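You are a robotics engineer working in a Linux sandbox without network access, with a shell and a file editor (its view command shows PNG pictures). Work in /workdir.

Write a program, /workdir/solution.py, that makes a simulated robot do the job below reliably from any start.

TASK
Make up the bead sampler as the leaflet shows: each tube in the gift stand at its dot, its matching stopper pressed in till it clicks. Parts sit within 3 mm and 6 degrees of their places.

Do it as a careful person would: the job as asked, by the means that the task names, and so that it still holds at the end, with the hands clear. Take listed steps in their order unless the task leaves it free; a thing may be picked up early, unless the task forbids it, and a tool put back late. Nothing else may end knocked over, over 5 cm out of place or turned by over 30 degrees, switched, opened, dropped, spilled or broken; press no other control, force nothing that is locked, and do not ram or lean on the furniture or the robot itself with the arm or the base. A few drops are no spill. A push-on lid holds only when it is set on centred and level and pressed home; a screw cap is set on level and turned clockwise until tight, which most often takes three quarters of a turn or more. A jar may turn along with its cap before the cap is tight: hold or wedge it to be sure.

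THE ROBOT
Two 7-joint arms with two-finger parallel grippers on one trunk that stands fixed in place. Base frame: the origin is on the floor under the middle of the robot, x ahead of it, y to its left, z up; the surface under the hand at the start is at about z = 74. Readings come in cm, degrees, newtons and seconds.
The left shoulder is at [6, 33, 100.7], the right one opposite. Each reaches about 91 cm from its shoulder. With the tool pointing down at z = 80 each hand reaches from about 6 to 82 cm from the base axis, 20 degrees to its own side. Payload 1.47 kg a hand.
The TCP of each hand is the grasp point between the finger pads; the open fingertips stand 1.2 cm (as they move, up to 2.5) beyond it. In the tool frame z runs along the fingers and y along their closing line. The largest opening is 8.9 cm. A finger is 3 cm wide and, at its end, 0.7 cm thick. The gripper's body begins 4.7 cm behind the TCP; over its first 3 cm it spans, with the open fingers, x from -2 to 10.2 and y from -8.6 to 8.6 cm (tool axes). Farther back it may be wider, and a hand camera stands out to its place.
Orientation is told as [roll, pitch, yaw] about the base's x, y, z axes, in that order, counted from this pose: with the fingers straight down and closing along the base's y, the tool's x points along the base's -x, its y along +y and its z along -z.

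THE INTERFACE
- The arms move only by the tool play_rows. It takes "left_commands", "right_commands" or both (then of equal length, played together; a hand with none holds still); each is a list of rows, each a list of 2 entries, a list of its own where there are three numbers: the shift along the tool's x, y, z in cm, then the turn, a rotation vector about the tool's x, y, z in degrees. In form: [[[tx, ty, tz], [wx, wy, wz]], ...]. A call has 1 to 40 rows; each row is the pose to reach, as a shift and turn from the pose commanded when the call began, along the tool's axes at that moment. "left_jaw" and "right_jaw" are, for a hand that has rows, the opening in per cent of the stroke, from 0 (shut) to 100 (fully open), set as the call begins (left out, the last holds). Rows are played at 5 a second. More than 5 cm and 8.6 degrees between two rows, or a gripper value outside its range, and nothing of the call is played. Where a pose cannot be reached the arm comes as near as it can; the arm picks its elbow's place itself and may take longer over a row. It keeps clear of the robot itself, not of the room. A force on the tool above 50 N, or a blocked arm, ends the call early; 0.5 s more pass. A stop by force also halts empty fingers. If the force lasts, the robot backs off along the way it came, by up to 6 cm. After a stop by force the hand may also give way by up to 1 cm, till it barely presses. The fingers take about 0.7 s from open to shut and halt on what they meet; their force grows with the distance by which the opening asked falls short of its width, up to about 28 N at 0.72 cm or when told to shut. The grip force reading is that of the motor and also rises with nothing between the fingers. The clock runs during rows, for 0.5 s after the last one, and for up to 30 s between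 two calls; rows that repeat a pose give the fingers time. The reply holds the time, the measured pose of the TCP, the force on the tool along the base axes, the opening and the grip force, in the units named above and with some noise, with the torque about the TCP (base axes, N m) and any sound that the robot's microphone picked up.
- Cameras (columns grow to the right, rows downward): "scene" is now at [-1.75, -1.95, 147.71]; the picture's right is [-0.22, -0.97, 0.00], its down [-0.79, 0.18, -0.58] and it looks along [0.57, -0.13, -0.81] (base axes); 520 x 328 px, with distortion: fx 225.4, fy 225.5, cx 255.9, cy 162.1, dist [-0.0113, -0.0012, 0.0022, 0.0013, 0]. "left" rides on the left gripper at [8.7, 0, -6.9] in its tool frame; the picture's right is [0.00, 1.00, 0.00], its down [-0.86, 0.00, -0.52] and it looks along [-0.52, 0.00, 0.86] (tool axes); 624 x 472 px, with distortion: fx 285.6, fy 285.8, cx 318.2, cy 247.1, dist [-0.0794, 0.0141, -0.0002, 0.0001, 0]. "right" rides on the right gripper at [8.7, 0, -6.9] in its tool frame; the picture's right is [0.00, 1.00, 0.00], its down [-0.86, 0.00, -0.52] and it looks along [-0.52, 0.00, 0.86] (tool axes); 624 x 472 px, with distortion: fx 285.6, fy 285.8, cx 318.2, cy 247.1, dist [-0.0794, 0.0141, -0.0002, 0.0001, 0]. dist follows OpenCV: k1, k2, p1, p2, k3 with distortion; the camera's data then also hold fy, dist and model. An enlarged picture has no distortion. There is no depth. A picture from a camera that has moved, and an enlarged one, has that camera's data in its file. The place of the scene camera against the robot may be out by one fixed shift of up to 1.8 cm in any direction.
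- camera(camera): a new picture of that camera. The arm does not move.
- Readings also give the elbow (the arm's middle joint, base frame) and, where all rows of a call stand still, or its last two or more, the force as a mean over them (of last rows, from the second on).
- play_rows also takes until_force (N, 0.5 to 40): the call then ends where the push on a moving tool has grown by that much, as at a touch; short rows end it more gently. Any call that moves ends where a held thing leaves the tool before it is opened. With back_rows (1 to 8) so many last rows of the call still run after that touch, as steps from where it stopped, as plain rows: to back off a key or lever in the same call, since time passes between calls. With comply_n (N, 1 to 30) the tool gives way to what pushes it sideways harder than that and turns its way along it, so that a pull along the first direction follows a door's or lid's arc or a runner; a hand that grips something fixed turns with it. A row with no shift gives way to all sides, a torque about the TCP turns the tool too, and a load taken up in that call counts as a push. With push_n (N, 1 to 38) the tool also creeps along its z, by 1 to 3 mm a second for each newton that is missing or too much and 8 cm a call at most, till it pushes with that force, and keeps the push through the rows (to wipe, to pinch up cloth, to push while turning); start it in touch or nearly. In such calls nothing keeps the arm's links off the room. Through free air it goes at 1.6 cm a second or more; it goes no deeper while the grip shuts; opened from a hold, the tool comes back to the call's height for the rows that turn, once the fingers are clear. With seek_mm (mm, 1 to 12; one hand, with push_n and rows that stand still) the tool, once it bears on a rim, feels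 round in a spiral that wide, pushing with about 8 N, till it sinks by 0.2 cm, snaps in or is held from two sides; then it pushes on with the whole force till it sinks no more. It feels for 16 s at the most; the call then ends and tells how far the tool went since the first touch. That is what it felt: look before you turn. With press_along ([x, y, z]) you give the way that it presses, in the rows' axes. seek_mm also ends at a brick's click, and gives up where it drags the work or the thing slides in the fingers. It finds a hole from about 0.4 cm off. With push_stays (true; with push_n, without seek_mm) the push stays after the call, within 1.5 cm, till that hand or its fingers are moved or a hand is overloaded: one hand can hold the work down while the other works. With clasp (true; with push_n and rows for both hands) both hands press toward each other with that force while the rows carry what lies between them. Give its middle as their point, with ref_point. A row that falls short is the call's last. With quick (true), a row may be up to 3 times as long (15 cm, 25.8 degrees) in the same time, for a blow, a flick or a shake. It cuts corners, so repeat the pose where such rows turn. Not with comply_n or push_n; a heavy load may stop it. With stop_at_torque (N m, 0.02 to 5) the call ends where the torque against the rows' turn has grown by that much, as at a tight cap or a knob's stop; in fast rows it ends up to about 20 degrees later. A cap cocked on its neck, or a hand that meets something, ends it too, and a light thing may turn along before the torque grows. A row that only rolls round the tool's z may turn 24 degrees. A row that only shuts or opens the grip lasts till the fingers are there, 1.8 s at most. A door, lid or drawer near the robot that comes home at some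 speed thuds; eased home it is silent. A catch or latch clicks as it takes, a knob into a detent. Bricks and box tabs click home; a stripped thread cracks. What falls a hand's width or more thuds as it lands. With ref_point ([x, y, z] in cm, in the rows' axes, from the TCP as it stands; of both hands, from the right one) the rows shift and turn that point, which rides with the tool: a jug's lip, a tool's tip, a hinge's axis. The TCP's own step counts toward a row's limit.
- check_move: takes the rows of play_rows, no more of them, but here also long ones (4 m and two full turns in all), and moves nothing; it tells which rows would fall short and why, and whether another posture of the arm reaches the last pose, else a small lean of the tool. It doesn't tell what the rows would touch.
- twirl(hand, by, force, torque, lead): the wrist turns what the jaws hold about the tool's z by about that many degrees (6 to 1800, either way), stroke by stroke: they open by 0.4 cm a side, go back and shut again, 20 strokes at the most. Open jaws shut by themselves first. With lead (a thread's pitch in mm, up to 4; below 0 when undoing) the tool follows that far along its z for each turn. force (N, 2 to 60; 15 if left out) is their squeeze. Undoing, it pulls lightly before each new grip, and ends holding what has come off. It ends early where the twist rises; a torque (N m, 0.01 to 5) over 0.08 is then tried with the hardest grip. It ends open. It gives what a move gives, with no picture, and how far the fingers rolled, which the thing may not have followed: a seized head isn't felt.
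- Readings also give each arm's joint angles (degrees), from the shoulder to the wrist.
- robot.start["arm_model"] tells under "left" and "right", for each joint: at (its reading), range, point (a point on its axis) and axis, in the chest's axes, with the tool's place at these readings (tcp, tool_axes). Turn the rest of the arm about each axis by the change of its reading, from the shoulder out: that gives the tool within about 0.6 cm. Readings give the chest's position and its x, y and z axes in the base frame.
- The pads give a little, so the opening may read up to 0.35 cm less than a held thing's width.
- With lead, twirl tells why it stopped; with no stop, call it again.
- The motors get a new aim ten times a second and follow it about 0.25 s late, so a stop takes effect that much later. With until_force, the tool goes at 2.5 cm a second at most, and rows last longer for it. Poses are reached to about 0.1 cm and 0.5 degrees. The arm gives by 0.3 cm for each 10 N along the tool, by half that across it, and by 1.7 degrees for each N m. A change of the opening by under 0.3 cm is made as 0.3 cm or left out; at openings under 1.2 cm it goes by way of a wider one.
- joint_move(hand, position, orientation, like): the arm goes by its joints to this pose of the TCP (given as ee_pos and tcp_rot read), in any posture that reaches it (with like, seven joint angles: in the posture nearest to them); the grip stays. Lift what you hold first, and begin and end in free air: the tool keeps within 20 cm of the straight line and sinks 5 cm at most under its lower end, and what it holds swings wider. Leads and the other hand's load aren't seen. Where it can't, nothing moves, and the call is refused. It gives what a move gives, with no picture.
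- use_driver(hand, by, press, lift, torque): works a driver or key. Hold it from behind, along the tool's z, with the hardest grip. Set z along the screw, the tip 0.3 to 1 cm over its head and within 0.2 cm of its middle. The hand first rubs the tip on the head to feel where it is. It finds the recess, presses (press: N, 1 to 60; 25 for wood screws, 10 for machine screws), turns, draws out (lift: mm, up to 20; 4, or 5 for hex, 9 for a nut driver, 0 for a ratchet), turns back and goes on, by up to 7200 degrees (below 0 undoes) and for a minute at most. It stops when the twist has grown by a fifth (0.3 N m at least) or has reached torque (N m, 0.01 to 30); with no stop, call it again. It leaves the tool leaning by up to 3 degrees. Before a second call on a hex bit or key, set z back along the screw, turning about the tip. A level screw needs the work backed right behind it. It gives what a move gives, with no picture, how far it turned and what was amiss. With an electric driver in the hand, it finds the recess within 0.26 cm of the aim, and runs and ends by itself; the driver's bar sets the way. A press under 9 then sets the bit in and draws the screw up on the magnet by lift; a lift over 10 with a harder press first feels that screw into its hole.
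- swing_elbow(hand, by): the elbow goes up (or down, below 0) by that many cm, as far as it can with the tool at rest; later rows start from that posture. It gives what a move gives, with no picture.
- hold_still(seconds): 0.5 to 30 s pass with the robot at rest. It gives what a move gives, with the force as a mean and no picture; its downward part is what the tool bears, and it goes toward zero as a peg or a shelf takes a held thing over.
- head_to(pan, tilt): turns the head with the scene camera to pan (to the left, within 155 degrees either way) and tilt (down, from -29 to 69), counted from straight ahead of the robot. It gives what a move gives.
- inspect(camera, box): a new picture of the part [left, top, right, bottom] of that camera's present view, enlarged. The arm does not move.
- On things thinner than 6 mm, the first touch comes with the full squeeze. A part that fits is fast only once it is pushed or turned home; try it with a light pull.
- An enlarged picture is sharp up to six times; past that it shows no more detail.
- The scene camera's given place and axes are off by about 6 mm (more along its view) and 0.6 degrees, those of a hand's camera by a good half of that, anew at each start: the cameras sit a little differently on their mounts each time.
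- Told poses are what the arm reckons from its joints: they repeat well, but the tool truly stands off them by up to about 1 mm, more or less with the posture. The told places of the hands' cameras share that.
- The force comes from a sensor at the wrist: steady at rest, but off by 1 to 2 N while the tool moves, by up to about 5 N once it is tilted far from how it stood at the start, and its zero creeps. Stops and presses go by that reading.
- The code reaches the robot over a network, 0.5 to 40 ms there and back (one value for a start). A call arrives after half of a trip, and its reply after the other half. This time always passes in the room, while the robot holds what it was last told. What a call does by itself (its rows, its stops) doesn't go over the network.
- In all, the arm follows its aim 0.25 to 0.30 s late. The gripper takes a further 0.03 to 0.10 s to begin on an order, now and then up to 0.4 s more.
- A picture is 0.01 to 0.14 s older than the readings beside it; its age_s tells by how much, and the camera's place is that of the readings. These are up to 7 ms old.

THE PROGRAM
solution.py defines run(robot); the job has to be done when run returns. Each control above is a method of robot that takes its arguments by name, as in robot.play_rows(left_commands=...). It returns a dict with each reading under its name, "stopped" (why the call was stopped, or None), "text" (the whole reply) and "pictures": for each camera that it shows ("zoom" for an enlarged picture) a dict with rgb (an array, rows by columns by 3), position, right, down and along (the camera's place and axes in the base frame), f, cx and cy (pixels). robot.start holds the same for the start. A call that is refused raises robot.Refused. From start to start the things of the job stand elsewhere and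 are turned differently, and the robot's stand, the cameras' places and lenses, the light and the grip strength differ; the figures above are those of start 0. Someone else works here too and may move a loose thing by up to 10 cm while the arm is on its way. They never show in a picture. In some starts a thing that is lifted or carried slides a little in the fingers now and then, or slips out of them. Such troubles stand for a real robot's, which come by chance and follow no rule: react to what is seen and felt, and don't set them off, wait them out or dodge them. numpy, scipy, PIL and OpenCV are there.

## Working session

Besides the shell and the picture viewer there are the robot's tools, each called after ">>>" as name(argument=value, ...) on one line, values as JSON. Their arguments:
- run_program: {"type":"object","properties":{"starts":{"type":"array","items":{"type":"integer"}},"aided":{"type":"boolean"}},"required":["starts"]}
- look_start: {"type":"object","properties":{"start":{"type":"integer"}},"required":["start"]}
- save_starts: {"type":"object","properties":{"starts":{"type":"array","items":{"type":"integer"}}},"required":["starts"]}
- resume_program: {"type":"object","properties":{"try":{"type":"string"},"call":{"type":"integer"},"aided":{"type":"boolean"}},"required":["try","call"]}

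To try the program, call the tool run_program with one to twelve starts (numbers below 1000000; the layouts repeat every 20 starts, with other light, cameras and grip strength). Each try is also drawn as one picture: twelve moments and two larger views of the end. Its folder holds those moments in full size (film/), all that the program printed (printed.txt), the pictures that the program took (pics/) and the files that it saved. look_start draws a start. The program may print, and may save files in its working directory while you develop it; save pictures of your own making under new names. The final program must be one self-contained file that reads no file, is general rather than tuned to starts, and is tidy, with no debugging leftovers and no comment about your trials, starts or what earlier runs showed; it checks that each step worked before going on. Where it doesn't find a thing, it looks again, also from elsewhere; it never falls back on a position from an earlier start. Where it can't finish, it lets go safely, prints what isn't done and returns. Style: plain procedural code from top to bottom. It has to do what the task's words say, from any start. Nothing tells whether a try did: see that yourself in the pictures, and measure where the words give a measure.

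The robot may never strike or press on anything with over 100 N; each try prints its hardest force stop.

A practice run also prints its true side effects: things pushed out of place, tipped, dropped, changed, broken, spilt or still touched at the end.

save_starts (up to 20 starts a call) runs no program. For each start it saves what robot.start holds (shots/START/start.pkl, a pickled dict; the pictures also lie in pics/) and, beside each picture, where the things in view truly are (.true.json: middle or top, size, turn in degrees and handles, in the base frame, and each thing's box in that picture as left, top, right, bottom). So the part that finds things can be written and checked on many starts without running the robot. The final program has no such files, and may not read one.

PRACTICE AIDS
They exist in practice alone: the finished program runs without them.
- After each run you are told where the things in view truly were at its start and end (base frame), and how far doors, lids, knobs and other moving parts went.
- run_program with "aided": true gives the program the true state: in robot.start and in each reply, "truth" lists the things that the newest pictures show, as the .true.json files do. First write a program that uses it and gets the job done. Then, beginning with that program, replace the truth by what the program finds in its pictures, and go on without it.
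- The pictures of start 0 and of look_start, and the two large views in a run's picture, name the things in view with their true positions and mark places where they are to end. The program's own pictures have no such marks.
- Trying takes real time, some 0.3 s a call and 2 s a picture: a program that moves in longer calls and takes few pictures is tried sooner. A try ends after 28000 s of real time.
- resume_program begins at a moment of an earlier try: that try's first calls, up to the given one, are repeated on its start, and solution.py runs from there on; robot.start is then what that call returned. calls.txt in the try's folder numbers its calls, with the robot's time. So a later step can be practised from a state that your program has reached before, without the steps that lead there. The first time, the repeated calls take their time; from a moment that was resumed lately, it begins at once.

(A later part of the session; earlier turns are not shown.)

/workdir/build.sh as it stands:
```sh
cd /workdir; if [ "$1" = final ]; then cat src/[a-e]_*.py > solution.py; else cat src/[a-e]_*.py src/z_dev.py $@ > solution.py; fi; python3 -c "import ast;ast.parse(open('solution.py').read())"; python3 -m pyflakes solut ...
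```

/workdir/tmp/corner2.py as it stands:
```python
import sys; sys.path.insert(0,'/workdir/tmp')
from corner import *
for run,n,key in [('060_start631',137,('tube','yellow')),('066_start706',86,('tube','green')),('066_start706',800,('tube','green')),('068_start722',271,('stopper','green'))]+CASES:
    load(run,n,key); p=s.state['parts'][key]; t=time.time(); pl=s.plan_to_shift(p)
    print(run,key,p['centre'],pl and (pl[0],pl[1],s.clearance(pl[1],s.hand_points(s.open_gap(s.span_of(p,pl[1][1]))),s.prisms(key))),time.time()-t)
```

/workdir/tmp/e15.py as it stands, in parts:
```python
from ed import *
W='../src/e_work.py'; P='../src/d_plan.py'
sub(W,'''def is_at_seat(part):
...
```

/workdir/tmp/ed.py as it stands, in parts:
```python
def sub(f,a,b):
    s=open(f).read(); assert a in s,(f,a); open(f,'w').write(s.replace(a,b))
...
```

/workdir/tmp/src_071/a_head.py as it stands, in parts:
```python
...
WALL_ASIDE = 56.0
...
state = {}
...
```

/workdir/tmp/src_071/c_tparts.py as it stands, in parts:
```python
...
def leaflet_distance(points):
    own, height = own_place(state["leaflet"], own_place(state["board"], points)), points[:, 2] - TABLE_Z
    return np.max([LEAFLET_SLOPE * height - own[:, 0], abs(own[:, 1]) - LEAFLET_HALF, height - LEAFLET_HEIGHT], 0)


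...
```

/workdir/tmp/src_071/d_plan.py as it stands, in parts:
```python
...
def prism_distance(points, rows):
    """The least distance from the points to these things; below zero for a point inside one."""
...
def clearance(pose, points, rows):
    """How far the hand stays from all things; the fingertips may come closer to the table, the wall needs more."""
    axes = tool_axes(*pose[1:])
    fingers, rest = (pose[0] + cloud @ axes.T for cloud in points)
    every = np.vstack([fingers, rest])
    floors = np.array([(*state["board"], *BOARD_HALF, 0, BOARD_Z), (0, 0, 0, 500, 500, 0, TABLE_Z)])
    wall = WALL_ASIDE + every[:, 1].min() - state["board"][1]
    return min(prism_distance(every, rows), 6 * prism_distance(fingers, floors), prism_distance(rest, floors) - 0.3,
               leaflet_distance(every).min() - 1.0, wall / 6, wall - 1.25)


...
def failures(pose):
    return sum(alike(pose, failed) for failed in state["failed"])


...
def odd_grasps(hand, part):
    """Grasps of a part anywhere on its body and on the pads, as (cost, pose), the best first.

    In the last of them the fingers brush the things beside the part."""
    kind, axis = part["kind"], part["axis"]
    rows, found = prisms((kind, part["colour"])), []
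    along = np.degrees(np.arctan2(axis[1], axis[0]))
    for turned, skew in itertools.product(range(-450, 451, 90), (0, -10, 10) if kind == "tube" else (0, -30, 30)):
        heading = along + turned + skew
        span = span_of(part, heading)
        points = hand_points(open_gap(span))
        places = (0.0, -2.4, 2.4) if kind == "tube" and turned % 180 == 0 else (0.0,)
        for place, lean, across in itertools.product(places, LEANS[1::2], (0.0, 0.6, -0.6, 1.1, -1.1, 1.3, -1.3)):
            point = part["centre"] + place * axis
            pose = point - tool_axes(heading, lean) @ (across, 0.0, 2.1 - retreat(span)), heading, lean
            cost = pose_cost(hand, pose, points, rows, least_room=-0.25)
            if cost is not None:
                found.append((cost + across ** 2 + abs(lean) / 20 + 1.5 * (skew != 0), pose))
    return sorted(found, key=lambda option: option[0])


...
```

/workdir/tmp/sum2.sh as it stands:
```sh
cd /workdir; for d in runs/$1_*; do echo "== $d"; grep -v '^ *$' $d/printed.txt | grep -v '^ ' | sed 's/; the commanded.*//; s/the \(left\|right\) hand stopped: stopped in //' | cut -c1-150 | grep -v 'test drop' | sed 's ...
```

```bash
cd /workdir/tmp; python3 - <<'E'
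from ed import *
sub('../src/d_plan.py','''    wall = WALL_ASIDE + every[:, 1].min() - state["board"][1]
    return min(prism_distance(every, rows), 6 * prism_distance(fingers, floors), prism_distance(rest, floors) - 0.3,
               leaflet_distance(every).min() - 1.0, wall / 6, wall - 1.25)
''','''    wall, body = WALL_ASIDE + every[:, 1].min() - state["board"][1], prism_distance(rest, rows)
    return min(prism_distance(fingers, rows), body, 3 * body - 0.8, 6 * prism_distance(fingers, floors),
               prism_distance(rest, floors) - 0.3, leaflet_distance(every).min() - 1.0, wall / 6, wall - 1.25)
''')
E
cd ..; sh build.sh final; timeout 500 python3 tmp/corner2.py 2>&1 | cut -c1-260
```

```text
060_start631 ('tube', 'yellow') [73.18  3.27 75.32] ('left', (array([71.87,  3.34, 76.43]), np.float64(-3.4205035355901003), np.float64(-10.0)), np.float64(0.8189268065721365)) 2.8102214336395264
066_start706 ('tube', 'green') [67.57 14.18 76.3 ] ('left', (array([67.14, 14.16, 77.48]), np.float64(182.66555910466252), np.float64(20.0)), np.float64(0.19527972774423819)) 3.173511505126953
066_start706 ('tube', 'green') [67.5  14.09 76.47] ('left', (array([67.5 , 14.09, 77.73]), np.float64(181.17688246119454), np.float64(0.0)), np.float64(0.4561326185642738)) 3.301391363143921
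068_start722 ('stopper', 'green') [74.64 -0.83 75.15] ('left', (array([73.36, -0.83, 76.92]), np.float64(0.0), np.float64(-20.0)), np.float64(0.20996439793905597)) 1.3866353034973145
060_start631 ('stopper', 'orange') [72.73 -3.2  75.27] None 1.4249935150146484
060_start618 ('stopper', 'orange') [51.18 -3.15 80.08] ('left', (array([49.92, -3.46, 82.18]), np.float64(193.6047619434647), np.float64(0.0)), np.float64(-0.08323395722518523)) 2.359299421310425
060_start618 ('stopper', 'orange') [51.37 -3.02 79.87] ('left', (array([50.07, -3.02, 81.97]), np.float64(180.0), np.float64(0.0)), np.float64(0.15690535318881893)) 2.412839889526367
060_start619 ('stopper', 'red') [62.3   7.33 76.16] ('left', (array([63.6 ,  7.33, 78.26]), np.float64(180.0), np.float64(0.0)), np.float64(0.433795312782006)) 2.151796340942383
```

```bash
cd /workdir/tmp; python3 - <<'E'
from ed import *
sub('../src/d_plan.py','3 * body - 0.8','6 * body - 1.25')
sub('../src/d_plan.py','''    """How far the hand stays from all things; the fingertips may come closer to the table, the wall needs more."""''','''    """How far the hand stays from all things.

    The fingertips may come closer to the table; the wall needs more room, and a miss counts more for the wrist."""''')
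sub('../src/d_plan.py','found.append((cost + across ** 2 + abs(lean) / 20 + 1.5 * (skew != 0), pose))','found.append((cost + across ** 2 + abs(lean) / 20 + 1.5 * (skew != 0) + 3 * failures(pose), pose))')
E
cd ..; sh build.sh final; python3 tmp/lint.py; timeout 500 python3 tmp/corner2.py 2>&1 | cut -c1-260; head -5 runs/069_start722/calls.txt | cut -c1-200; cat tmp/res.py | tail -4 | cut -c1-250; wc -l runs/068_start722/calls.txt runs/069_start722/calls.txt
```

```text
unused run
undefined set()
1918 lines
060_start631 ('tube', 'yellow') [73.18  3.27 75.32] ('left', (array([71.87,  3.34, 76.43]), np.float64(-3.4205035355901003), np.float64(-10.0)), np.float64(0.8189268065721365)) 3.2480480670928955
066_start706 ('tube', 'green') [67.57 14.18 76.3 ] ('left', (array([67.35, 14.17, 77.54]), np.float64(182.66555910466252), np.float64(10.0)), np.float64(0.1949564080312561)) 3.7242343425750732
066_start706 ('tube', 'green') [67.5  14.09 76.47] ('left', (array([67.5 , 14.09, 77.73]), np.float64(181.17688246119454), np.float64(0.0)), np.float64(0.4561326185642738)) 3.7742397785186768
068_start722 ('stopper', 'green') [74.64 -0.83 75.15] ('left', (array([73.36, -0.83, 76.92]), np.float64(0.0), np.float64(-20.0)), np.float64(0.21353913343720166)) 1.5954995155334473
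060_start631 ('stopper', 'orange') [72.73 -3.2  75.27] None 1.6800575256347656
060_start618 ('stopper', 'orange') [51.18 -3.15 80.08] ('left', (array([49.92, -3.46, 82.18]), np.float64(193.6047619434647), np.float64(0.0)), np.float64(-0.08323395722518523)) 2.6878159046173096
060_start618 ('stopper', 'orange') [51.37 -3.02 79.87] ('left', (array([50.07, -3.02, 81.97]), np.float64(180.0), np.float64(0.0)), np.float64(0.15690535318881893)) 2.7396047115325928
060_start619 ('stopper', 'red') [62.3   7.33 76.16] ('left', (array([63.6 ,  7.33, 78.26]), np.float64(180.0), np.float64(0.0)), np.float64(0.433795312782006)) 2.199291944503784
1 1.2 s swing_elbow
2 3.2 s joint_move
3 4.3 s swing_elbow
4 6.7 s joint_move
5 6.7 s camera
def _run(robot):
    st,am,pics=_p.loads(zlib.decompress(base64.b64decode("eJzt2HmQHNV9AOA9tDoIUixFCIEIRrJDFmEwQjLhEjNojQazSKCDw8Ai9hhpVlrtLrMzRhdBsRGLKgPCVhODIERcBpyEss1NgBnEZYMNFiSWBATE4QJKISEBcQVCeq7V6IBVFalKUvV9f8x293vv17/3+r3XXbt8wJXXDq8quDCozwxoSfcsDjJ1yfZ5iVSQ
    state.update(st); state.update(robot=robot,reading=dict(robot.start)); robot.start['arm_model']=am; robot.start['pictures']=pics; _N[0]=251
    work_on("stopper","green"); print(state["done"]); attempt(park,state["busy"])
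  538 runs/068_start722/calls.txt
  498 runs/069_start722/calls.txt
 1036 total
```

```bash
cd /workdir; python3 tmp/mkres.py 068_start722 251 'work_on("stopper","green"); print(state["done"]); attempt(park,state["busy"])' after; sed -n 248,256p runs/069_start722/calls.txt
```

```text
state of 253 right None 8
248 379.0 s play_rows
249 380.8 s play_rows
250 384.4 s play_rows
251 385.4 s joint_move
252 390.1 s play_rows
253 390.1 s inspect
254 392.0 s play_rows
255 392.0 s inspect
256 401.9 s play_rows
```

>>> resume_program(try="068_start722", call=251, aided=true)

```text
start 722: the program ran to its end; ended at 626 s after 112 calls; force stops 0; side effects: none; picture: runs/072_start722/film.png
truly, at the start (base frame, cm): red bead tube middle [61.5, 21.5, 79.2], turned -90.0 degrees; orange bead tube middle [51.8, 31.8, 78.9], turned 110.0 degrees; yellow bead tube middle [47.4, 22.1, 78.9], turned 116.0 degrees; green bead tube middle [58.2, 16.3, 78.9], turned 28.0 degrees; blue bead tube middle [65.1, 30.4, 78.9], turned -132.0 degrees; red stopper middle [48.8, -27.0, 76.2], turned -157.0 degrees; orange stopper middle [64.7, -10.1, 76.2], turned -128.0 degrees; yellow stopper middle [56.0, -23.5, 76.2], turned 86.0 degrees; green stopper middle [65.0, -28.3, 76.2], turned -52.0 degrees; blue stopper middle [46.7, -19.9, 76.2], turned -69.0 degrees; walnut gift stand middle [57.5, -2.0, 77.0], turned -90.0 degrees; cream project board middle [55.0, -2.0, 75.8], turned -90.0 degrees
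truly, at the end (base frame, cm): red bead tube middle [58.1, 6.3, 79.7], turned -90.0 degrees; orange bead tube middle [58.1, 2.2, 79.7], turned 110.0 degrees; yellow bead tube middle [58.0, -2.0, 79.7], turned 115.0 degrees; green bead tube middle [58.0, -6.3, 79.7], turned 27.0 degrees; blue bead tube middle [58.0, -10.5, 79.7], turned -133.0 degrees; red stopper middle [58.1, 6.3, 83.7], turned -156.0 degrees; orange stopper middle [58.1, 2.2, 83.7], turned -39.0 degrees; yellow stopper middle [58.0, -2.0, 83.7], turned 85.0 degrees; green stopper middle [58.0, -6.3, 83.7], turned 98.0 degrees; blue stopper middle [46.7, -19.9, 76.2], turned -69.0 degrees
```

```bash
cd /workdir; cat runs/072_start722/printed.txt | grep -v '^ ' | cut -c1-200; sh build.sh final; python3 tmp/lint.py; grep -n "truth\|open(\|pickle\|DROP" solution.py; awk 'length>120' solution.py | wc -l; cp solution.py tmp/final_073.py
```

```text
The green stopper: no hand has a clear way to it.
{('stopper', 'yellow'), ('stopper', 'green'), ('stopper', 'red'), ('tube', 'yellow'), ('tube', 'green'), ('tube', 'blue'), ('tube', 'red'), ('stopper', 'orange'), ('tube', 'orange')}
least elbow room (9.0, 304)
cpu 62 mem 251
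unused run
undefined set()
1918 lines
0
```

>>> run_program(starts=[3011,3012,3013,3014,3015,3016])

```text
start 3011: the program ran to its end; ended at 440 s after 296 calls; force stops 0; side effects: none; picture: runs/073_start3011/film.png
truly, at the start (base frame, cm): red bead tube middle [64.8, 25.0, 78.9], turned -162.0 degrees; orange bead tube middle [52.1, 33.1, 78.9], turned 115.0 degrees; yellow bead tube middle [45.5, 25.8, 78.9], turned -173.0 degrees; green bead tube middle [64.6, 18.4, 78.9], turned -58.0 degrees; blue bead tube middle [64.3, 38.7, 77.7], turned -158.0 degrees; red stopper middle [44.6, -22.9, 76.2], turned -119.0 degrees; orange stopper middle [62.4, -16.7, 76.2], turned 155.0 degrees; yellow stopper middle [54.8, -18.4, 76.2], turned 82.0 degrees; green stopper middle [59.7, -25.0, 76.2], turned 135.0 degrees; blue stopper middle [41.1, -12.7, 76.2], turned 169.0 degrees; walnut gift stand middle [57.5, 3.0, 77.0], turned -90.0 degrees; cream project board middle [55.0, 3.0, 75.8], turned -90.0 degrees
truly, at the end (base frame, cm): red bead tube middle [57.9, 11.4, 79.7], turned -162.0 degrees; orange bead tube middle [57.9, 7.2, 79.7], turned 129.0 degrees; yellow bead tube middle [57.9, 3.0, 79.7], turned -173.0 degrees; green bead tube middle [57.9, -1.2, 79.7], turned -57.0 degrees; blue bead tube middle [58.0, -5.4, 79.7], turned -158.0 degrees; red stopper middle [57.9, 11.4, 83.7], turned -118.0 degrees; orange stopper middle [57.9, 7.2, 83.7], turned 155.0 degrees; yellow stopper middle [57.9, 3.0, 83.7], turned 82.0 degrees; green stopper middle [57.9, -1.2, 83.7], turned 135.0 degrees; blue stopper middle [58.0, -5.4, 83.7], turned 169.0 degrees
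The bead sampler is made up.

start 3012: the program ran to its end; ended at 454 s after 307 calls; force stops 0; side effects: none; picture: runs/073_start3012/film.png
truly, at the start (base frame, cm): red bead tube middle [51.5, 16.5, 79.2], turned -90.0 degrees; orange bead tube middle [42.6, 24.9, 78.9], turned -111.0 degrees; yellow bead tube middle [33.2, 13.0, 78.9], turned -120.0 degrees; green bead tube middle [51.5, 11.0, 79.2], turned -90.0 degrees; blue bead tube middle [51.1, 26.1, 78.9], turned -87.0 degrees; red stopper middle [36.6, -35.3, 76.2], turned 123.0 degrees; orange stopper middle [51.0, -25.0, 76.2], turned -90.0 degrees; yellow stopper middle [47.0, -30.0, 76.2], turned -90.0 degrees; green stopper middle [54.1, -36.0, 76.2], turned -157.0 degrees; blue stopper middle [33.7, -27.8, 76.2], turned -54.0 degrees; leaflet middle [74.6, -17.9, 87.3], turned -92.0 degrees; walnut gift stand middle [47.5, -7.0, 77.0], turned -90.0 degrees; cream project board middle [45.0, -7.0, 75.8], turned -90.0 degrees
truly, at the end (base frame, cm): red bead tube middle [48.0, 1.4, 79.7], turned -81.0 degrees; orange bead tube middle [47.9, -2.9, 79.7], turned -105.0 degrees; yellow bead tube middle [47.9, -7.0, 79.7], turned -120.0 degrees; green bead tube middle [47.9, -11.2, 79.7], turned -90.0 degrees; blue bead tube middle [47.9, -15.5, 79.7], turned -89.0 degrees; red stopper middle [48.0, 1.4, 83.7], turned 122.0 degrees; orange stopper middle [47.9, -2.9, 83.7], turned -90.0 degrees; yellow stopper middle [47.9, -7.0, 83.7], turned -90.0 degrees; green stopper middle [47.9, -11.2, 83.7], turned -157.0 degrees; blue stopper middle [47.9, -15.5, 83.7], turned -53.0 degrees
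The blue tube: the left hand stopped: stopped in row 5 (left hand): the held thing left the tool; the commanded pose is now the measured one.
The bead sampler is made up.

start 3013: the program ran to its end; ended at 464 s after 301 calls; force stops 0; side effects: none; picture: runs/073_start3013/film.png
truly, at the start (base frame, cm): red bead tube middle [64.6, 14.7, 78.9], turned -179.0 degrees; orange bead tube middle [53.7, 19.9, 78.9], turned 139.0 degrees; yellow bead tube middle [48.9, 10.5, 78.9], turned 115.0 degrees; green bead tube middle [57.9, 6.5, 78.9], turned 110.0 degrees; blue bead tube middle [64.2, 20.7, 78.9], turned -139.0 degrees; red stopper middle [44.4, -42.4, 76.2], turned 138.0 degrees; orange stopper middle [57.5, -26.9, 76.2], turned -176.0 degrees; yellow stopper middle [57.0, -35.0, 76.2], turned -90.0 degrees; green stopper middle [62.3, -41.5, 76.2], turned -102.0 degrees; blue stopper middle [45.6, -24.7, 76.2], turned 94.0 degrees; walnut gift stand middle [57.5, -12.0, 77.0], turned -90.0 degrees; cream project board middle [55.0, -12.0, 75.8], turned -90.0 degrees
truly, at the end (base frame, cm): red bead tube middle [57.9, -3.6, 79.7], turned -179.0 degrees; orange bead tube middle [57.9, -7.8, 79.7], turned 138.0 degrees; yellow bead tube middle [57.9, -12.0, 79.7], turned 115.0 degrees; green bead tube middle [57.9, -16.2, 79.7], turned 109.0 degrees; blue bead tube middle [57.9, -20.5, 79.7], turned -109.0 degrees; red stopper middle [57.9, -3.6, 83.7], turned 137.0 degrees; orange stopper middle [57.9, -7.8, 83.7], turned -25.0 degrees; yellow stopper middle [57.9, -12.0, 83.7], turned -90.0 degrees; green stopper middle [57.9, -16.2, 83.7], turned -101.0 degrees; blue stopper middle [57.9, -20.5, 83.7], turned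 94.0 degrees
The bead sampler is made up.

start 3014: the program ran to its end; ended at 435 s after 292 calls; force stops 0; side effects: none; picture: runs/073_start3014/film.png
truly, at the start (base frame, cm): red bead tube middle [64.7, 23.0, 78.9], turned -89.0 degrees; orange bead tube middle [52.9, 28.4, 78.9], turned 105.0 degrees; yellow bead tube middle [44.2, 21.1, 78.9], turned -32.0 degrees; green bead tube middle [61.5, 16.0, 79.2], turned -90.0 degrees; blue bead tube middle [61.0, 31.2, 78.9], turned 89.0 degrees; red stopper middle [55.3, -31.1, 76.2], turned 8.0 degrees; orange stopper middle [64.0, -13.3, 76.2], turned -94.0 degrees; yellow stopper middle [57.6, -22.4, 76.2], turned -49.0 degrees; green stopper middle [62.2, -27.7, 76.2], turned -93.0 degrees; blue stopper middle [50.6, -11.3, 76.2], turned 107.0 degrees; cream project board middle [55.0, -2.0, 75.8], turned -90.0 degrees; walnut gift stand middle [57.5, -2.0, 77.0], turned -90.0 degrees
truly, at the end (base frame, cm): red bead tube middle [58.0, 6.3, 79.7], turned -89.0 degrees; orange bead tube middle [58.0, 2.2, 79.7], turned 120.0 degrees; yellow bead tube middle [57.9, -2.1, 79.7], turned -33.0 degrees; green bead tube middle [57.9, -6.2, 79.7], turned -92.0 degrees; blue bead tube middle [57.8, -10.5, 79.7], turned 87.0 degrees; red stopper middle [58.0, 6.3, 83.7], turned 8.0 degrees; orange stopper middle [58.0, 2.2, 83.7], turned 10.0 degrees; yellow stopper middle [57.9, -2.1, 83.7], turned -48.0 degrees; green stopper middle [57.9, -6.2, 83.7], turned -95.0 degrees; blue stopper middle [57.8, -10.5, 83.7], turned 17.0 degrees
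The bead sampler is made up.

start 3015: the program ran to its end; ended at 454 s after 299 calls; force stops 0; side effects: none; picture: runs/073_start3015/film.png
truly, at the start (base frame, cm): red bead tube middle [61.5, 11.5, 79.2], turned -90.0 degrees; orange bead tube middle [53.0, 14.2, 79.2], turned -90.0 degrees; yellow bead tube middle [47.5, 4.7, 78.9], turned 57.0 degrees; green bead tube middle [61.5, 6.0, 79.2], turned -90.0 degrees; blue bead tube middle [61.7, 20.7, 78.9], turned 29.0 degrees; red stopper middle [52.6, -47.4, 75.0], turned 155.0 degrees; orange stopper middle [58.5, -27.5, 76.2], turned -137.0 degrees; yellow stopper middle [58.0, -32.6, 76.2], turned 172.0 degrees; green stopper middle [61.1, -45.0, 76.2], turned 2.0 degrees; blue stopper middle [44.0, -29.3, 76.2], turned 175.0 degrees; walnut gift stand middle [57.5, -12.0, 77.0], turned -90.0 degrees; cream project board middle [55.0, -12.0, 75.8], turned -90.0 degrees
truly, at the end (base frame, cm): red bead tube middle [57.9, -3.7, 79.7], turned -91.0 degrees; orange bead tube middle [57.8, -7.8, 79.7], turned -92.0 degrees; yellow bead tube middle [57.8, -12.1, 79.7], turned 55.0 degrees; green bead tube middle [57.8, -16.2, 79.7], turned -90.0 degrees; blue bead tube middle [57.7, -20.4, 79.7], turned 58.0 degrees; red stopper middle [57.9, -3.7, 83.7], turned 154.0 degrees; orange stopper middle [57.8, -7.8, 83.7], turned -107.0 degrees; yellow stopper middle [57.8, -12.1, 83.7], turned 171.0 degrees; green stopper middle [57.8, -16.2, 83.7], turned 3.0 degrees; blue stopper middle [57.7, -20.4, 83.7], turned 174.0 degrees
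The bead sampler is made up.

start 3016: the program ran to its end; ended at 462 s after 313 calls; force stops 0; side effects: none; picture: runs/073_start3016/film.png
truly, at the start (base frame, cm): red bead tube middle [56.5, 11.5, 79.2], turned -90.0 degrees; orange bead tube middle [49.7, 20.3, 78.9], turned 53.0 degrees; yellow bead tube middle [39.2, 10.7, 78.9], turned -157.0 degrees; green bead tube middle [56.5, 6.0, 79.2], turned -90.0 degrees; blue bead tube middle [55.2, 23.2, 77.7], turned -76.0 degrees; red stopper middle [45.9, -37.3, 76.2], turned 127.0 degrees; orange stopper middle [56.2, -27.9, 76.2], turned -130.0 degrees; yellow stopper middle [50.9, -33.4, 76.2], turned 51.0 degrees; green stopper middle [57.0, -40.0, 76.2], turned -90.0 degrees; blue stopper middle [42.2, -19.9, 76.2], turned 12.0 degrees; walnut gift stand middle [52.5, -12.0, 77.0], turned -90.0 degrees; cream project board middle [50.0, -12.0, 75.8], turned -90.0 degrees
truly, at the end (base frame, cm): red bead tube middle [52.9, -3.7, 79.7], turned -90.0 degrees; orange bead tube middle [52.9, -7.9, 79.7], turned 53.0 degrees; yellow bead tube middle [52.9, -12.0, 79.7], turned -157.0 degrees; green bead tube middle [52.9, -16.2, 79.7], turned -90.0 degrees; blue bead tube middle [52.9, -20.5, 79.7], turned -46.0 degrees; red stopper middle [52.9, -3.7, 83.7], turned 128.0 degrees; orange stopper middle [52.9, -7.9, 83.7], turned -115.0 degrees; yellow stopper middle [52.9, -12.0, 83.7], turned 50.0 degrees; green stopper middle [52.9, -16.2, 83.7], turned -91.0 degrees; blue stopper middle [52.9, -20.5, 83.7], turned 11.0 degrees
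The green stopper: it is not between the fingers.
The bead sampler is made up.
```

>>> run_program(starts=[3017,3018,4000,4001,4002,4003,4004,4019])

```text
start 3017: the program ran to its end; ended at 467 s after 299 calls; force stops 0; side effects: none; picture: runs/074_start3017/film.png
truly, at the start (base frame, cm): red bead tube middle [71.5, 16.5, 79.2], turned -90.0 degrees; orange bead tube middle [62.4, 26.9, 78.9], turned 10.0 degrees; yellow bead tube middle [62.8, 9.8, 78.9], turned 39.0 degrees; green bead tube middle [71.5, 11.0, 79.2], turned -90.0 degrees; blue bead tube middle [71.1, 28.7, 77.7], turned 129.0 degrees; red stopper middle [57.8, -34.4, 76.2], turned 119.0 degrees; orange stopper middle [72.7, -25.3, 76.2], turned -109.0 degrees; yellow stopper middle [64.4, -30.9, 76.2], turned 64.0 degrees; green stopper middle [71.3, -37.1, 76.2], turned -5.0 degrees; blue stopper middle [57.7, -19.0, 76.2], turned -46.0 degrees
truly, at the end (base frame, cm): red bead tube middle [67.9, 1.4, 79.7], turned -122.0 degrees; orange bead tube middle [67.9, -2.8, 79.7], turned 25.0 degrees; yellow bead tube middle [67.9, -7.0, 79.7], turned 68.0 degrees; green bead tube middle [67.9, -11.2, 79.7], turned -90.0 degrees; blue bead tube middle [67.9, -15.4, 79.7], turned 129.0 degrees; red stopper middle [67.9, 1.4, 83.7], turned 104.0 degrees; orange stopper middle [67.9, -2.8, 83.7], turned -64.0 degrees; yellow stopper middle [67.9, -7.0, 83.7], turned 64.0 degrees; green stopper middle [67.9, -11.2, 83.7], turned -6.0 degrees; blue stopper middle [67.9, -15.4, 83.7], turned -45.0 degrees
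The bead sampler is made up.

start 3018: the program ran to its end; ended at 430 s after 302 calls; force stops 0; side effects: none; picture: runs/074_start3018/film.png
truly, at the start (base frame, cm): red bead tube middle [56.5, 26.5, 79.2], turned -90.0 degrees; orange bead tube middle [40.6, 26.9, 78.9], turned 97.0 degrees; yellow bead tube middle [42.2, 19.3, 78.9], turned 143.0 degrees; green bead tube middle [56.5, 21.0, 79.2], turned -90.0 degrees; blue bead tube middle [56.5, 32.0, 79.2], turned -90.0 degrees; red stopper middle [41.2, -26.5, 76.2], turned -149.0 degrees; orange stopper middle [48.5, -19.1, 76.2], turned -116.0 degrees; yellow stopper middle [54.5, -20.9, 76.2], turned -106.0 degrees; green stopper middle [57.9, -25.3, 76.2], turned -74.0 degrees; blue stopper middle [36.4, -13.1, 76.2], turned -133.0 degrees; walnut gift stand middle [52.5, 3.0, 77.0], turned -90.0 degrees; cream project board middle [50.0, 3.0, 75.8], turned -90.0 degrees
truly, at the end (base frame, cm): red bead tube middle [53.0, 11.4, 79.7], turned -91.0 degrees; orange bead tube middle [52.9, 7.1, 79.7], turned 97.0 degrees; yellow bead tube middle [52.9, 2.9, 79.7], turned 143.0 degrees; green bead tube middle [52.9, -1.2, 79.7], turned -83.0 degrees; blue bead tube middle [52.8, -5.4, 79.7], turned -79.0 degrees; red stopper middle [53.0, 11.4, 83.7], turned -150.0 degrees; orange stopper middle [52.9, 7.1, 83.7], turned -116.0 degrees; yellow stopper middle [52.9, 2.9, 83.7], turned -105.0 degrees; green stopper middle [52.9, -1.2, 83.7], turned -74.0 degrees; blue stopper middle [52.8, -5.4, 83.7], turned -135.0 degrees
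The bead sampler is made up.

start 4000: the program ran to its end; ended at 431 s after 290 calls; force stops 0; side effects: none; picture: runs/074_start4000/film.png
truly, at the start (base frame, cm): red bead tube middle [53.0, 12.7, 78.9], turned 47.0 degrees; orange bead tube middle [49.6, 21.9, 78.9], turned 4.0 degrees; yellow bead tube middle [42.6, 8.9, 78.9], turned -55.0 degrees; green bead tube middle [56.5, 6.0, 79.2], turned -90.0 degrees; blue bead tube middle [58.2, 20.8, 78.9], turned -30.0 degrees; red stopper middle [42.6, -36.7, 76.2], turned -99.0 degrees; orange stopper middle [60.0, -23.1, 76.2], turned 119.0 degrees; yellow stopper middle [50.5, -32.3, 76.2], turned 127.0 degrees; green stopper middle [58.6, -37.5, 76.2], turned -156.0 degrees; blue stopper middle [44.2, -25.3, 76.2], turned -36.0 degrees; walnut gift stand middle [52.5, -12.0, 77.0], turned -90.0 degrees; cream project board middle [50.0, -12.0, 75.8], turned -90.0 degrees; leaflet middle [77.6, -20.4, 87.3], turned -90.0 degrees
truly, at the end (base frame, cm): red bead tube middle [52.9, -3.6, 79.7], turned 46.0 degrees; orange bead tube middle [52.9, -7.8, 79.7], turned 4.0 degrees; yellow bead tube middle [53.0, -12.0, 79.7], turned -55.0 degrees; green bead tube middle [53.0, -16.2, 79.7], turned -89.0 degrees; blue bead tube middle [53.0, -20.4, 79.7], turned 0.0 degrees; red stopper middle [52.9, -3.6, 83.7], turned -99.0 degrees; orange stopper middle [52.9, -7.9, 83.7], turned -121.0 degrees; yellow stopper middle [53.0, -12.0, 83.7], turned 126.0 degrees; green stopper middle [53.0, -16.2, 83.7], turned -156.0 degrees; blue stopper middle [53.0, -20.4, 83.7], turned -35.0 degrees
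The bead sampler is made up.

start 4001: the program ran to its end; ended at 419 s after 292 calls; force stops 0; side effects: none; picture: runs/074_start4001/film.png
truly, at the start (base frame, cm): red bead tube middle [61.5, 21.5, 79.2], turned -90.0 degrees; orange bead tube middle [47.1, 26.8, 78.9], turned 61.0 degrees; yellow bead tube middle [50.9, 13.3, 78.9], turned 42.0 degrees; green bead tube middle [61.5, 16.0, 79.2], turned -90.0 degrees; blue bead tube middle [61.5, 27.0, 79.2], turned -90.0 degrees; red stopper middle [51.0, -27.3, 76.2], turned -47.0 degrees; orange stopper middle [63.7, -20.8, 76.2], turned 59.0 degrees; yellow stopper middle [57.0, -25.0, 76.2], turned -90.0 degrees; green stopper middle [61.4, -27.3, 76.2], turned -54.0 degrees; blue stopper middle [43.1, -15.4, 76.2], turned 112.0 degrees; cream project board middle [55.0, -2.0, 75.8], turned -90.0 degrees; walnut gift stand middle [57.5, -2.0, 77.0], turned -90.0 degrees
truly, at the end (base frame, cm): red bead tube middle [57.9, 6.3, 79.7], turned -90.0 degrees; orange bead tube middle [57.9, 2.1, 79.7], turned 61.0 degrees; yellow bead tube middle [57.9, -2.1, 79.7], turned 41.0 degrees; green bead tube middle [57.9, -6.3, 79.7], turned -91.0 degrees; blue bead tube middle [57.9, -10.4, 79.7], turned -90.0 degrees; red stopper middle [57.9, 6.3, 83.7], turned -46.0 degrees; orange stopper middle [57.9, 2.1, 83.7], turned 60.0 degrees; yellow stopper middle [57.9, -2.1, 83.7], turned -120.0 degrees; green stopper middle [57.9, -6.3, 83.7], turned -54.0 degrees; blue stopper middle [57.9, -10.4, 83.7], turned 112.0 degrees
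The bead sampler is made up.

start 4002: the program ran to its end; ended at 434 s after 295 calls; force stops 0; side effects: none; picture: runs/074_start4002/film.png
truly, at the start (base frame, cm): red bead tube middle [61.5, 21.5, 79.2], turned -90.0 degrees; orange bead tube middle [51.8, 31.8, 78.9], turned 110.0 degrees; yellow bead tube middle [47.4, 22.1, 78.9], turned 116.0 degrees; green bead tube middle [58.2, 16.3, 78.9], turned 28.0 degrees; blue bead tube middle [65.1, 30.4, 78.9], turned -132.0 degrees; red stopper middle [48.8, -27.0, 76.2], turned -157.0 degrees; orange stopper middle [64.7, -10.1, 76.2], turned -128.0 degrees; yellow stopper middle [56.0, -23.5, 76.2], turned 86.0 degrees; green stopper middle [65.0, -28.3, 76.2], turned -52.0 degrees; blue stopper middle [46.7, -19.9, 76.2], turned -69.0 degrees; walnut gift stand middle [57.5, -2.0, 77.0], turned -90.0 degrees; cream project board middle [55.0, -2.0, 75.8], turned -90.0 degrees
truly, at the end (base frame, cm): red bead tube middle [57.9, 6.4, 79.7], turned -89.0 degrees; orange bead tube middle [57.9, 2.2, 79.7], turned 109.0 degrees; yellow bead tube middle [58.0, -1.9, 79.7], turned 117.0 degrees; green bead tube middle [57.9, -6.3, 79.7], turned 29.0 degrees; blue bead tube middle [58.0, -10.5, 79.7], turned -133.0 degrees; red stopper middle [57.9, 6.4, 83.7], turned -156.0 degrees; orange stopper middle [57.9, 2.2, 83.7], turned -54.0 degrees; yellow stopper middle [58.0, -1.9, 83.7], turned 85.0 degrees; green stopper middle [57.9, -6.3, 83.7], turned -51.0 degrees; blue stopper middle [58.0, -10.4, 83.7], turned -69.0 degrees
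The bead sampler is made up.

start 4003: the program ran to its end; ended at 426 s after 292 calls; force stops 0; side effects: none; picture: runs/074_start4003/film.png
truly, at the start (base frame, cm): red bead tube middle [51.5, 21.5, 79.2], turned -90.0 degrees; orange bead tube middle [33.8, 26.8, 78.9], turned 175.0 degrees; yellow bead tube middle [32.5, 21.0, 78.9], turned 11.0 degrees; green bead tube middle [51.5, 16.0, 79.2], turned -90.0 degrees; blue bead tube middle [53.8, 30.3, 78.9], turned -100.0 degrees; red stopper middle [34.4, -27.7, 76.2], turned 0.0 degrees; orange stopper middle [51.0, -20.0, 76.2], turned -90.0 degrees; yellow stopper middle [47.0, -25.0, 76.2], turned -90.0 degrees; green stopper middle [49.1, -33.5, 76.2], turned -80.0 degrees; blue stopper middle [37.4, -12.5, 76.2], turned 79.0 degrees; walnut gift stand middle [47.5, -2.0, 77.0], turned -90.0 degrees; cream project board middle [45.0, -2.0, 75.8], turned -90.0 degrees; leaflet middle [71.8, -13.5, 87.3], turned -89.0 degrees
truly, at the end (base frame, cm): red bead tube middle [47.9, 6.3, 79.7], turned -90.0 degrees; orange bead tube middle [48.0, 2.2, 79.7], turned 175.0 degrees; yellow bead tube middle [47.9, -2.1, 79.7], turned 11.0 degrees; green bead tube middle [48.0, -6.2, 79.7], turned -91.0 degrees; blue bead tube middle [48.0, -10.4, 79.7], turned -110.0 degrees; red stopper middle [47.9, 6.3, 83.7], turned 0.0 degrees; orange stopper middle [48.0, 2.2, 83.7], turned -90.0 degrees; yellow stopper middle [47.9, -2.1, 83.7], turned -90.0 degrees; green stopper middle [48.0, -6.2, 83.7], turned -80.0 degrees; blue stopper middle [48.0, -10.4, 83.7], turned 80.0 degrees
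The bead sampler is made up.

start 4004: the program ran to its end; ended at 483 s after 314 calls; force stops 0; side effects: none; picture: runs/074_start4004/film.png
truly, at the start (base frame, cm): red bead tube middle [61.5, 16.5, 79.2], turned -90.0 degrees; orange bead tube middle [47.4, 17.5, 78.9], turned 162.0 degrees; yellow bead tube middle [45.0, 12.7, 78.9], turned 53.0 degrees; green bead tube middle [58.9, 8.1, 78.9], turned -17.0 degrees; blue bead tube middle [64.3, 26.5, 78.9], turned 93.0 degrees; red stopper middle [46.9, -35.2, 76.2], turned -76.0 degrees; orange stopper middle [60.7, -26.3, 76.2], turned 85.0 degrees; yellow stopper middle [57.0, -30.0, 76.2], turned -90.0 degrees; green stopper middle [59.3, -39.2, 76.2], turned -32.0 degrees; blue stopper middle [47.9, -22.9, 76.2], turned -70.0 degrees; walnut gift stand middle [57.5, -7.0, 77.0], turned -90.0 degrees; cream project board middle [55.0, -7.0, 75.8], turned -90.0 degrees
truly, at the end (base frame, cm): red bead tube middle [58.0, 1.4, 79.7], turned -89.0 degrees; orange bead tube middle [58.0, -2.8, 79.7], turned 163.0 degrees; yellow bead tube middle [57.9, -7.0, 79.7], turned 53.0 degrees; green bead tube middle [58.0, -11.2, 79.7], turned -17.0 degrees; blue bead tube middle [57.9, -15.5, 79.7], turned 124.0 degrees; red stopper middle [58.0, 1.4, 83.7], turned -76.0 degrees; orange stopper middle [58.0, -2.8, 83.7], turned 84.0 degrees; yellow stopper middle [57.9, -7.0, 83.7], turned -90.0 degrees; green stopper middle [58.0, -11.2, 83.7], turned -32.0 degrees; blue stopper middle [57.9, -15.5, 83.7], turned -70.0 degrees
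The green stopper: it is no longer where it was.
The bead sampler is made up.

start 4019: the program ran to its end; ended at 577 s after 364 calls; force stops 0; side effects: none; picture: runs/074_start4019/film.png
truly, at the start (base frame, cm): red bead tube middle [61.5, 21.5, 79.2], turned -90.0 degrees; orange bead tube middle [52.5, 28.8, 78.9], turned -173.0 degrees; yellow bead tube middle [46.1, 14.0, 78.9], turned 126.0 degrees; green bead tube middle [61.5, 16.0, 79.2], turned -90.0 degrees; blue bead tube middle [60.5, 31.0, 78.9], turned -29.0 degrees; red stopper middle [53.5, -41.0, 75.0], turned 144.0 degrees; orange stopper middle [64.9, -14.4, 76.2], turned -53.0 degrees; yellow stopper middle [57.0, -25.0, 76.2], turned -90.0 degrees; green stopper middle [59.8, -31.4, 76.2], turned 52.0 degrees; blue stopper middle [51.7, -23.0, 76.2], turned 12.0 degrees; walnut gift stand middle [57.5, -2.0, 77.0], turned -90.0 degrees; cream project board middle [55.0, -2.0, 75.8], turned -90.0 degrees
truly, at the end (base frame, cm): red bead tube middle [57.8, 6.4, 79.7], turned -91.0 degrees; orange bead tube middle [57.8, 2.1, 79.7], turned -172.0 degrees; yellow bead tube middle [57.8, -2.1, 79.7], turned 126.0 degrees; green bead tube middle [57.7, -6.3, 79.7], turned -98.0 degrees; blue bead tube middle [57.7, -10.5, 79.7], turned -33.0 degrees; red stopper middle [57.8, 6.4, 83.7], turned 42.0 degrees; orange stopper middle [57.8, 2.1, 83.7], turned 24.0 degrees; yellow stopper middle [57.8, -2.1, 83.7], turned -90.0 degrees; green stopper middle [57.7, -6.3, 83.7], turned 51.0 degrees; blue stopper middle [57.7, -10.5, 83.7], turned 12.0 degrees
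The orange stopper: the right hand stopped: stopped in row 6 (right hand): the held thing left the tool; the commanded pose is now the measured one.
The bead sampler is made up.
```

```bash
cd /workdir; cmp solution.py tmp/final_073.py && echo same; ls runs/074_start4019; sh tmp/sum2.sh 073; sh tmp/sum2.sh 074; grep -il "leant\|thud" runs/07[34]_*/*.txt; grep -h -i "force" runs/07[34]_*/printed.txt | head; grep -n "#" solution.py | cut -c1-140
```

```text
same
calls.txt
film
film.png
pics
printed.txt
solution.py
== runs/073_start3011
 1 bead sampler is made up.;
== runs/073_start3012
 1 blue tube: row 5 (left hand): the held thing left the tool; 1 bead sampler is made up.;
== runs/073_start3013
 1 bead sampler is made up.;
== runs/073_start3014
 1 bead sampler is made up.;
== runs/073_start3015
 1 bead sampler is made up.;
== runs/073_start3016
 1 green stopper: it is not between the fingers.; 1 bead sampler is made up.;
== runs/074_start3017
 1 bead sampler is made up.;
== runs/074_start3018
 1 bead sampler is made up.;
== runs/074_start4000
 1 bead sampler is made up.;
== runs/074_start4001
 1 bead sampler is made up.;
== runs/074_start4002
 1 bead sampler is made up.;
== runs/074_start4003
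 1 bead sampler is made up.;
== runs/074_start4004
 1 green stopper: it is no longer where it was.; 1 bead sampler is made up.;
== runs/074_start4019
 1 orange stopper: row 6 (right hand): the held thing left the tool; 1 bead sampler is made up.;
19:# The table and the tube holders, in the frame of the board.
27:# The stand, in its own frame: x from the dots to the holes, y along the row.
34:# The parts, along their axes from their centres.
41:# Their outlines. Rims: height, radius, and the slopes of the normals of the faces that meet there.
42:# Walls and coloured bodies: from, to, radius.
52:# In the frame of the board: where the right elbow meets the wall (y), and the shelf on that wall (x, y).
56:# Per colour: its range of hues, and its least saturation and brightness. The dots are as the stoppers.
64:# The arms.
73:# A hand that leans more than this aims less well, and its fingers may catch the tube under a stopper.
75:# Where on the pads a part may be held (the tool's x and z), and what speaks against it.
80:# Looks over a hand's half of the board: ahead of its middle, to the hand's side, heading.
83:# Shifts of the aim (length, azimuth), where a part lands on the rim of its opening.
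103:# ---------------------------------------------------------------- moving
360:# ---------------------------------------------------------------- pictures
498:# ---------------------------------------------------------------- the board, the leaflet and the stand
680:# ---------------------------------------------------------------- the parts in the pictures
1015:# ---------------------------------------------------------------- planning
1364:# ---------------------------------------------------------------- finding things
1570:# ---------------------------------------------------------------- handling the parts
```

View /workdir/runs/074_start4019/film.png

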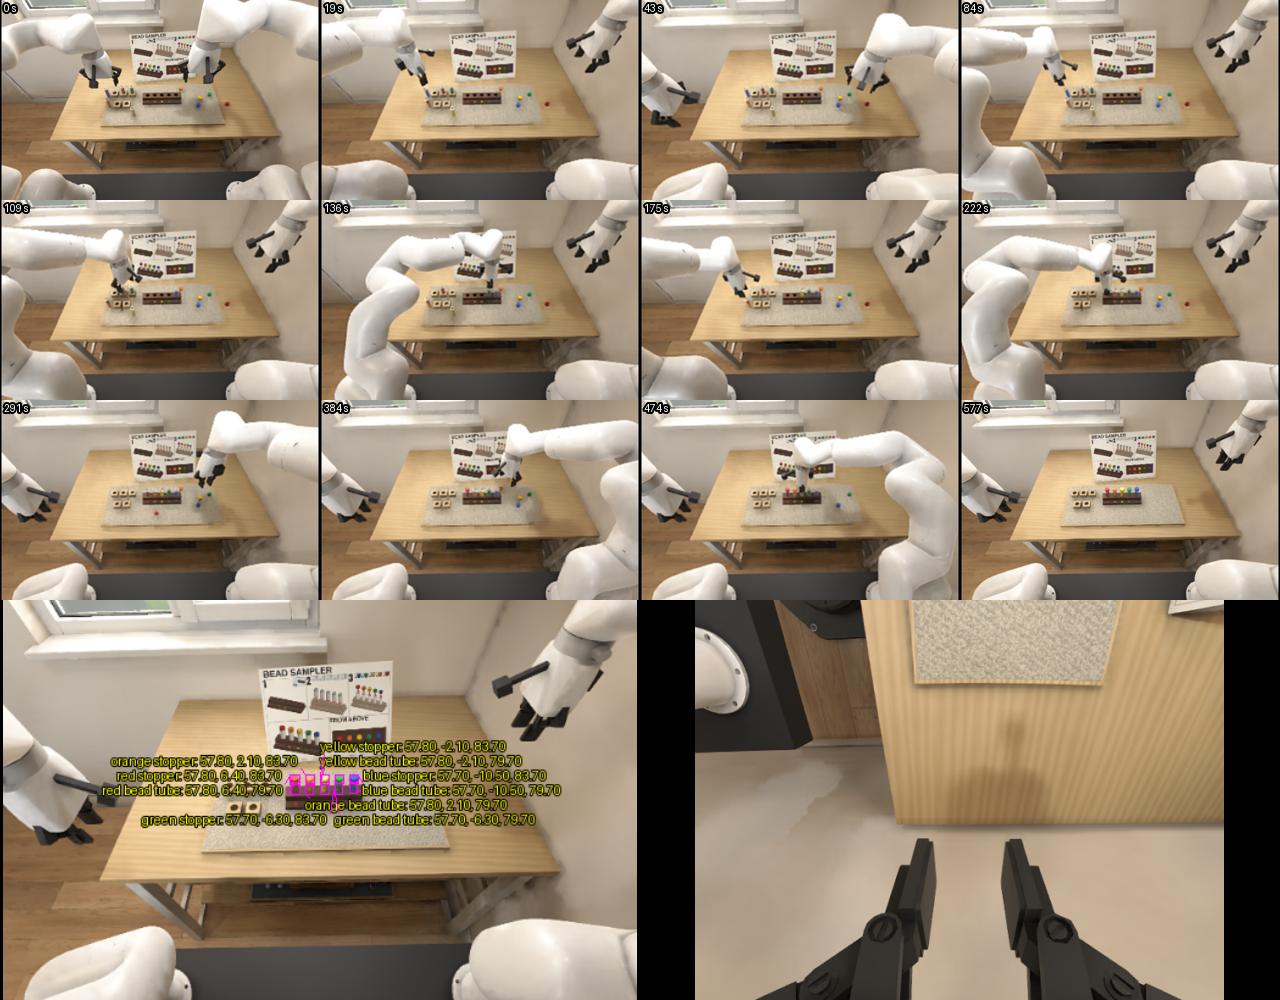

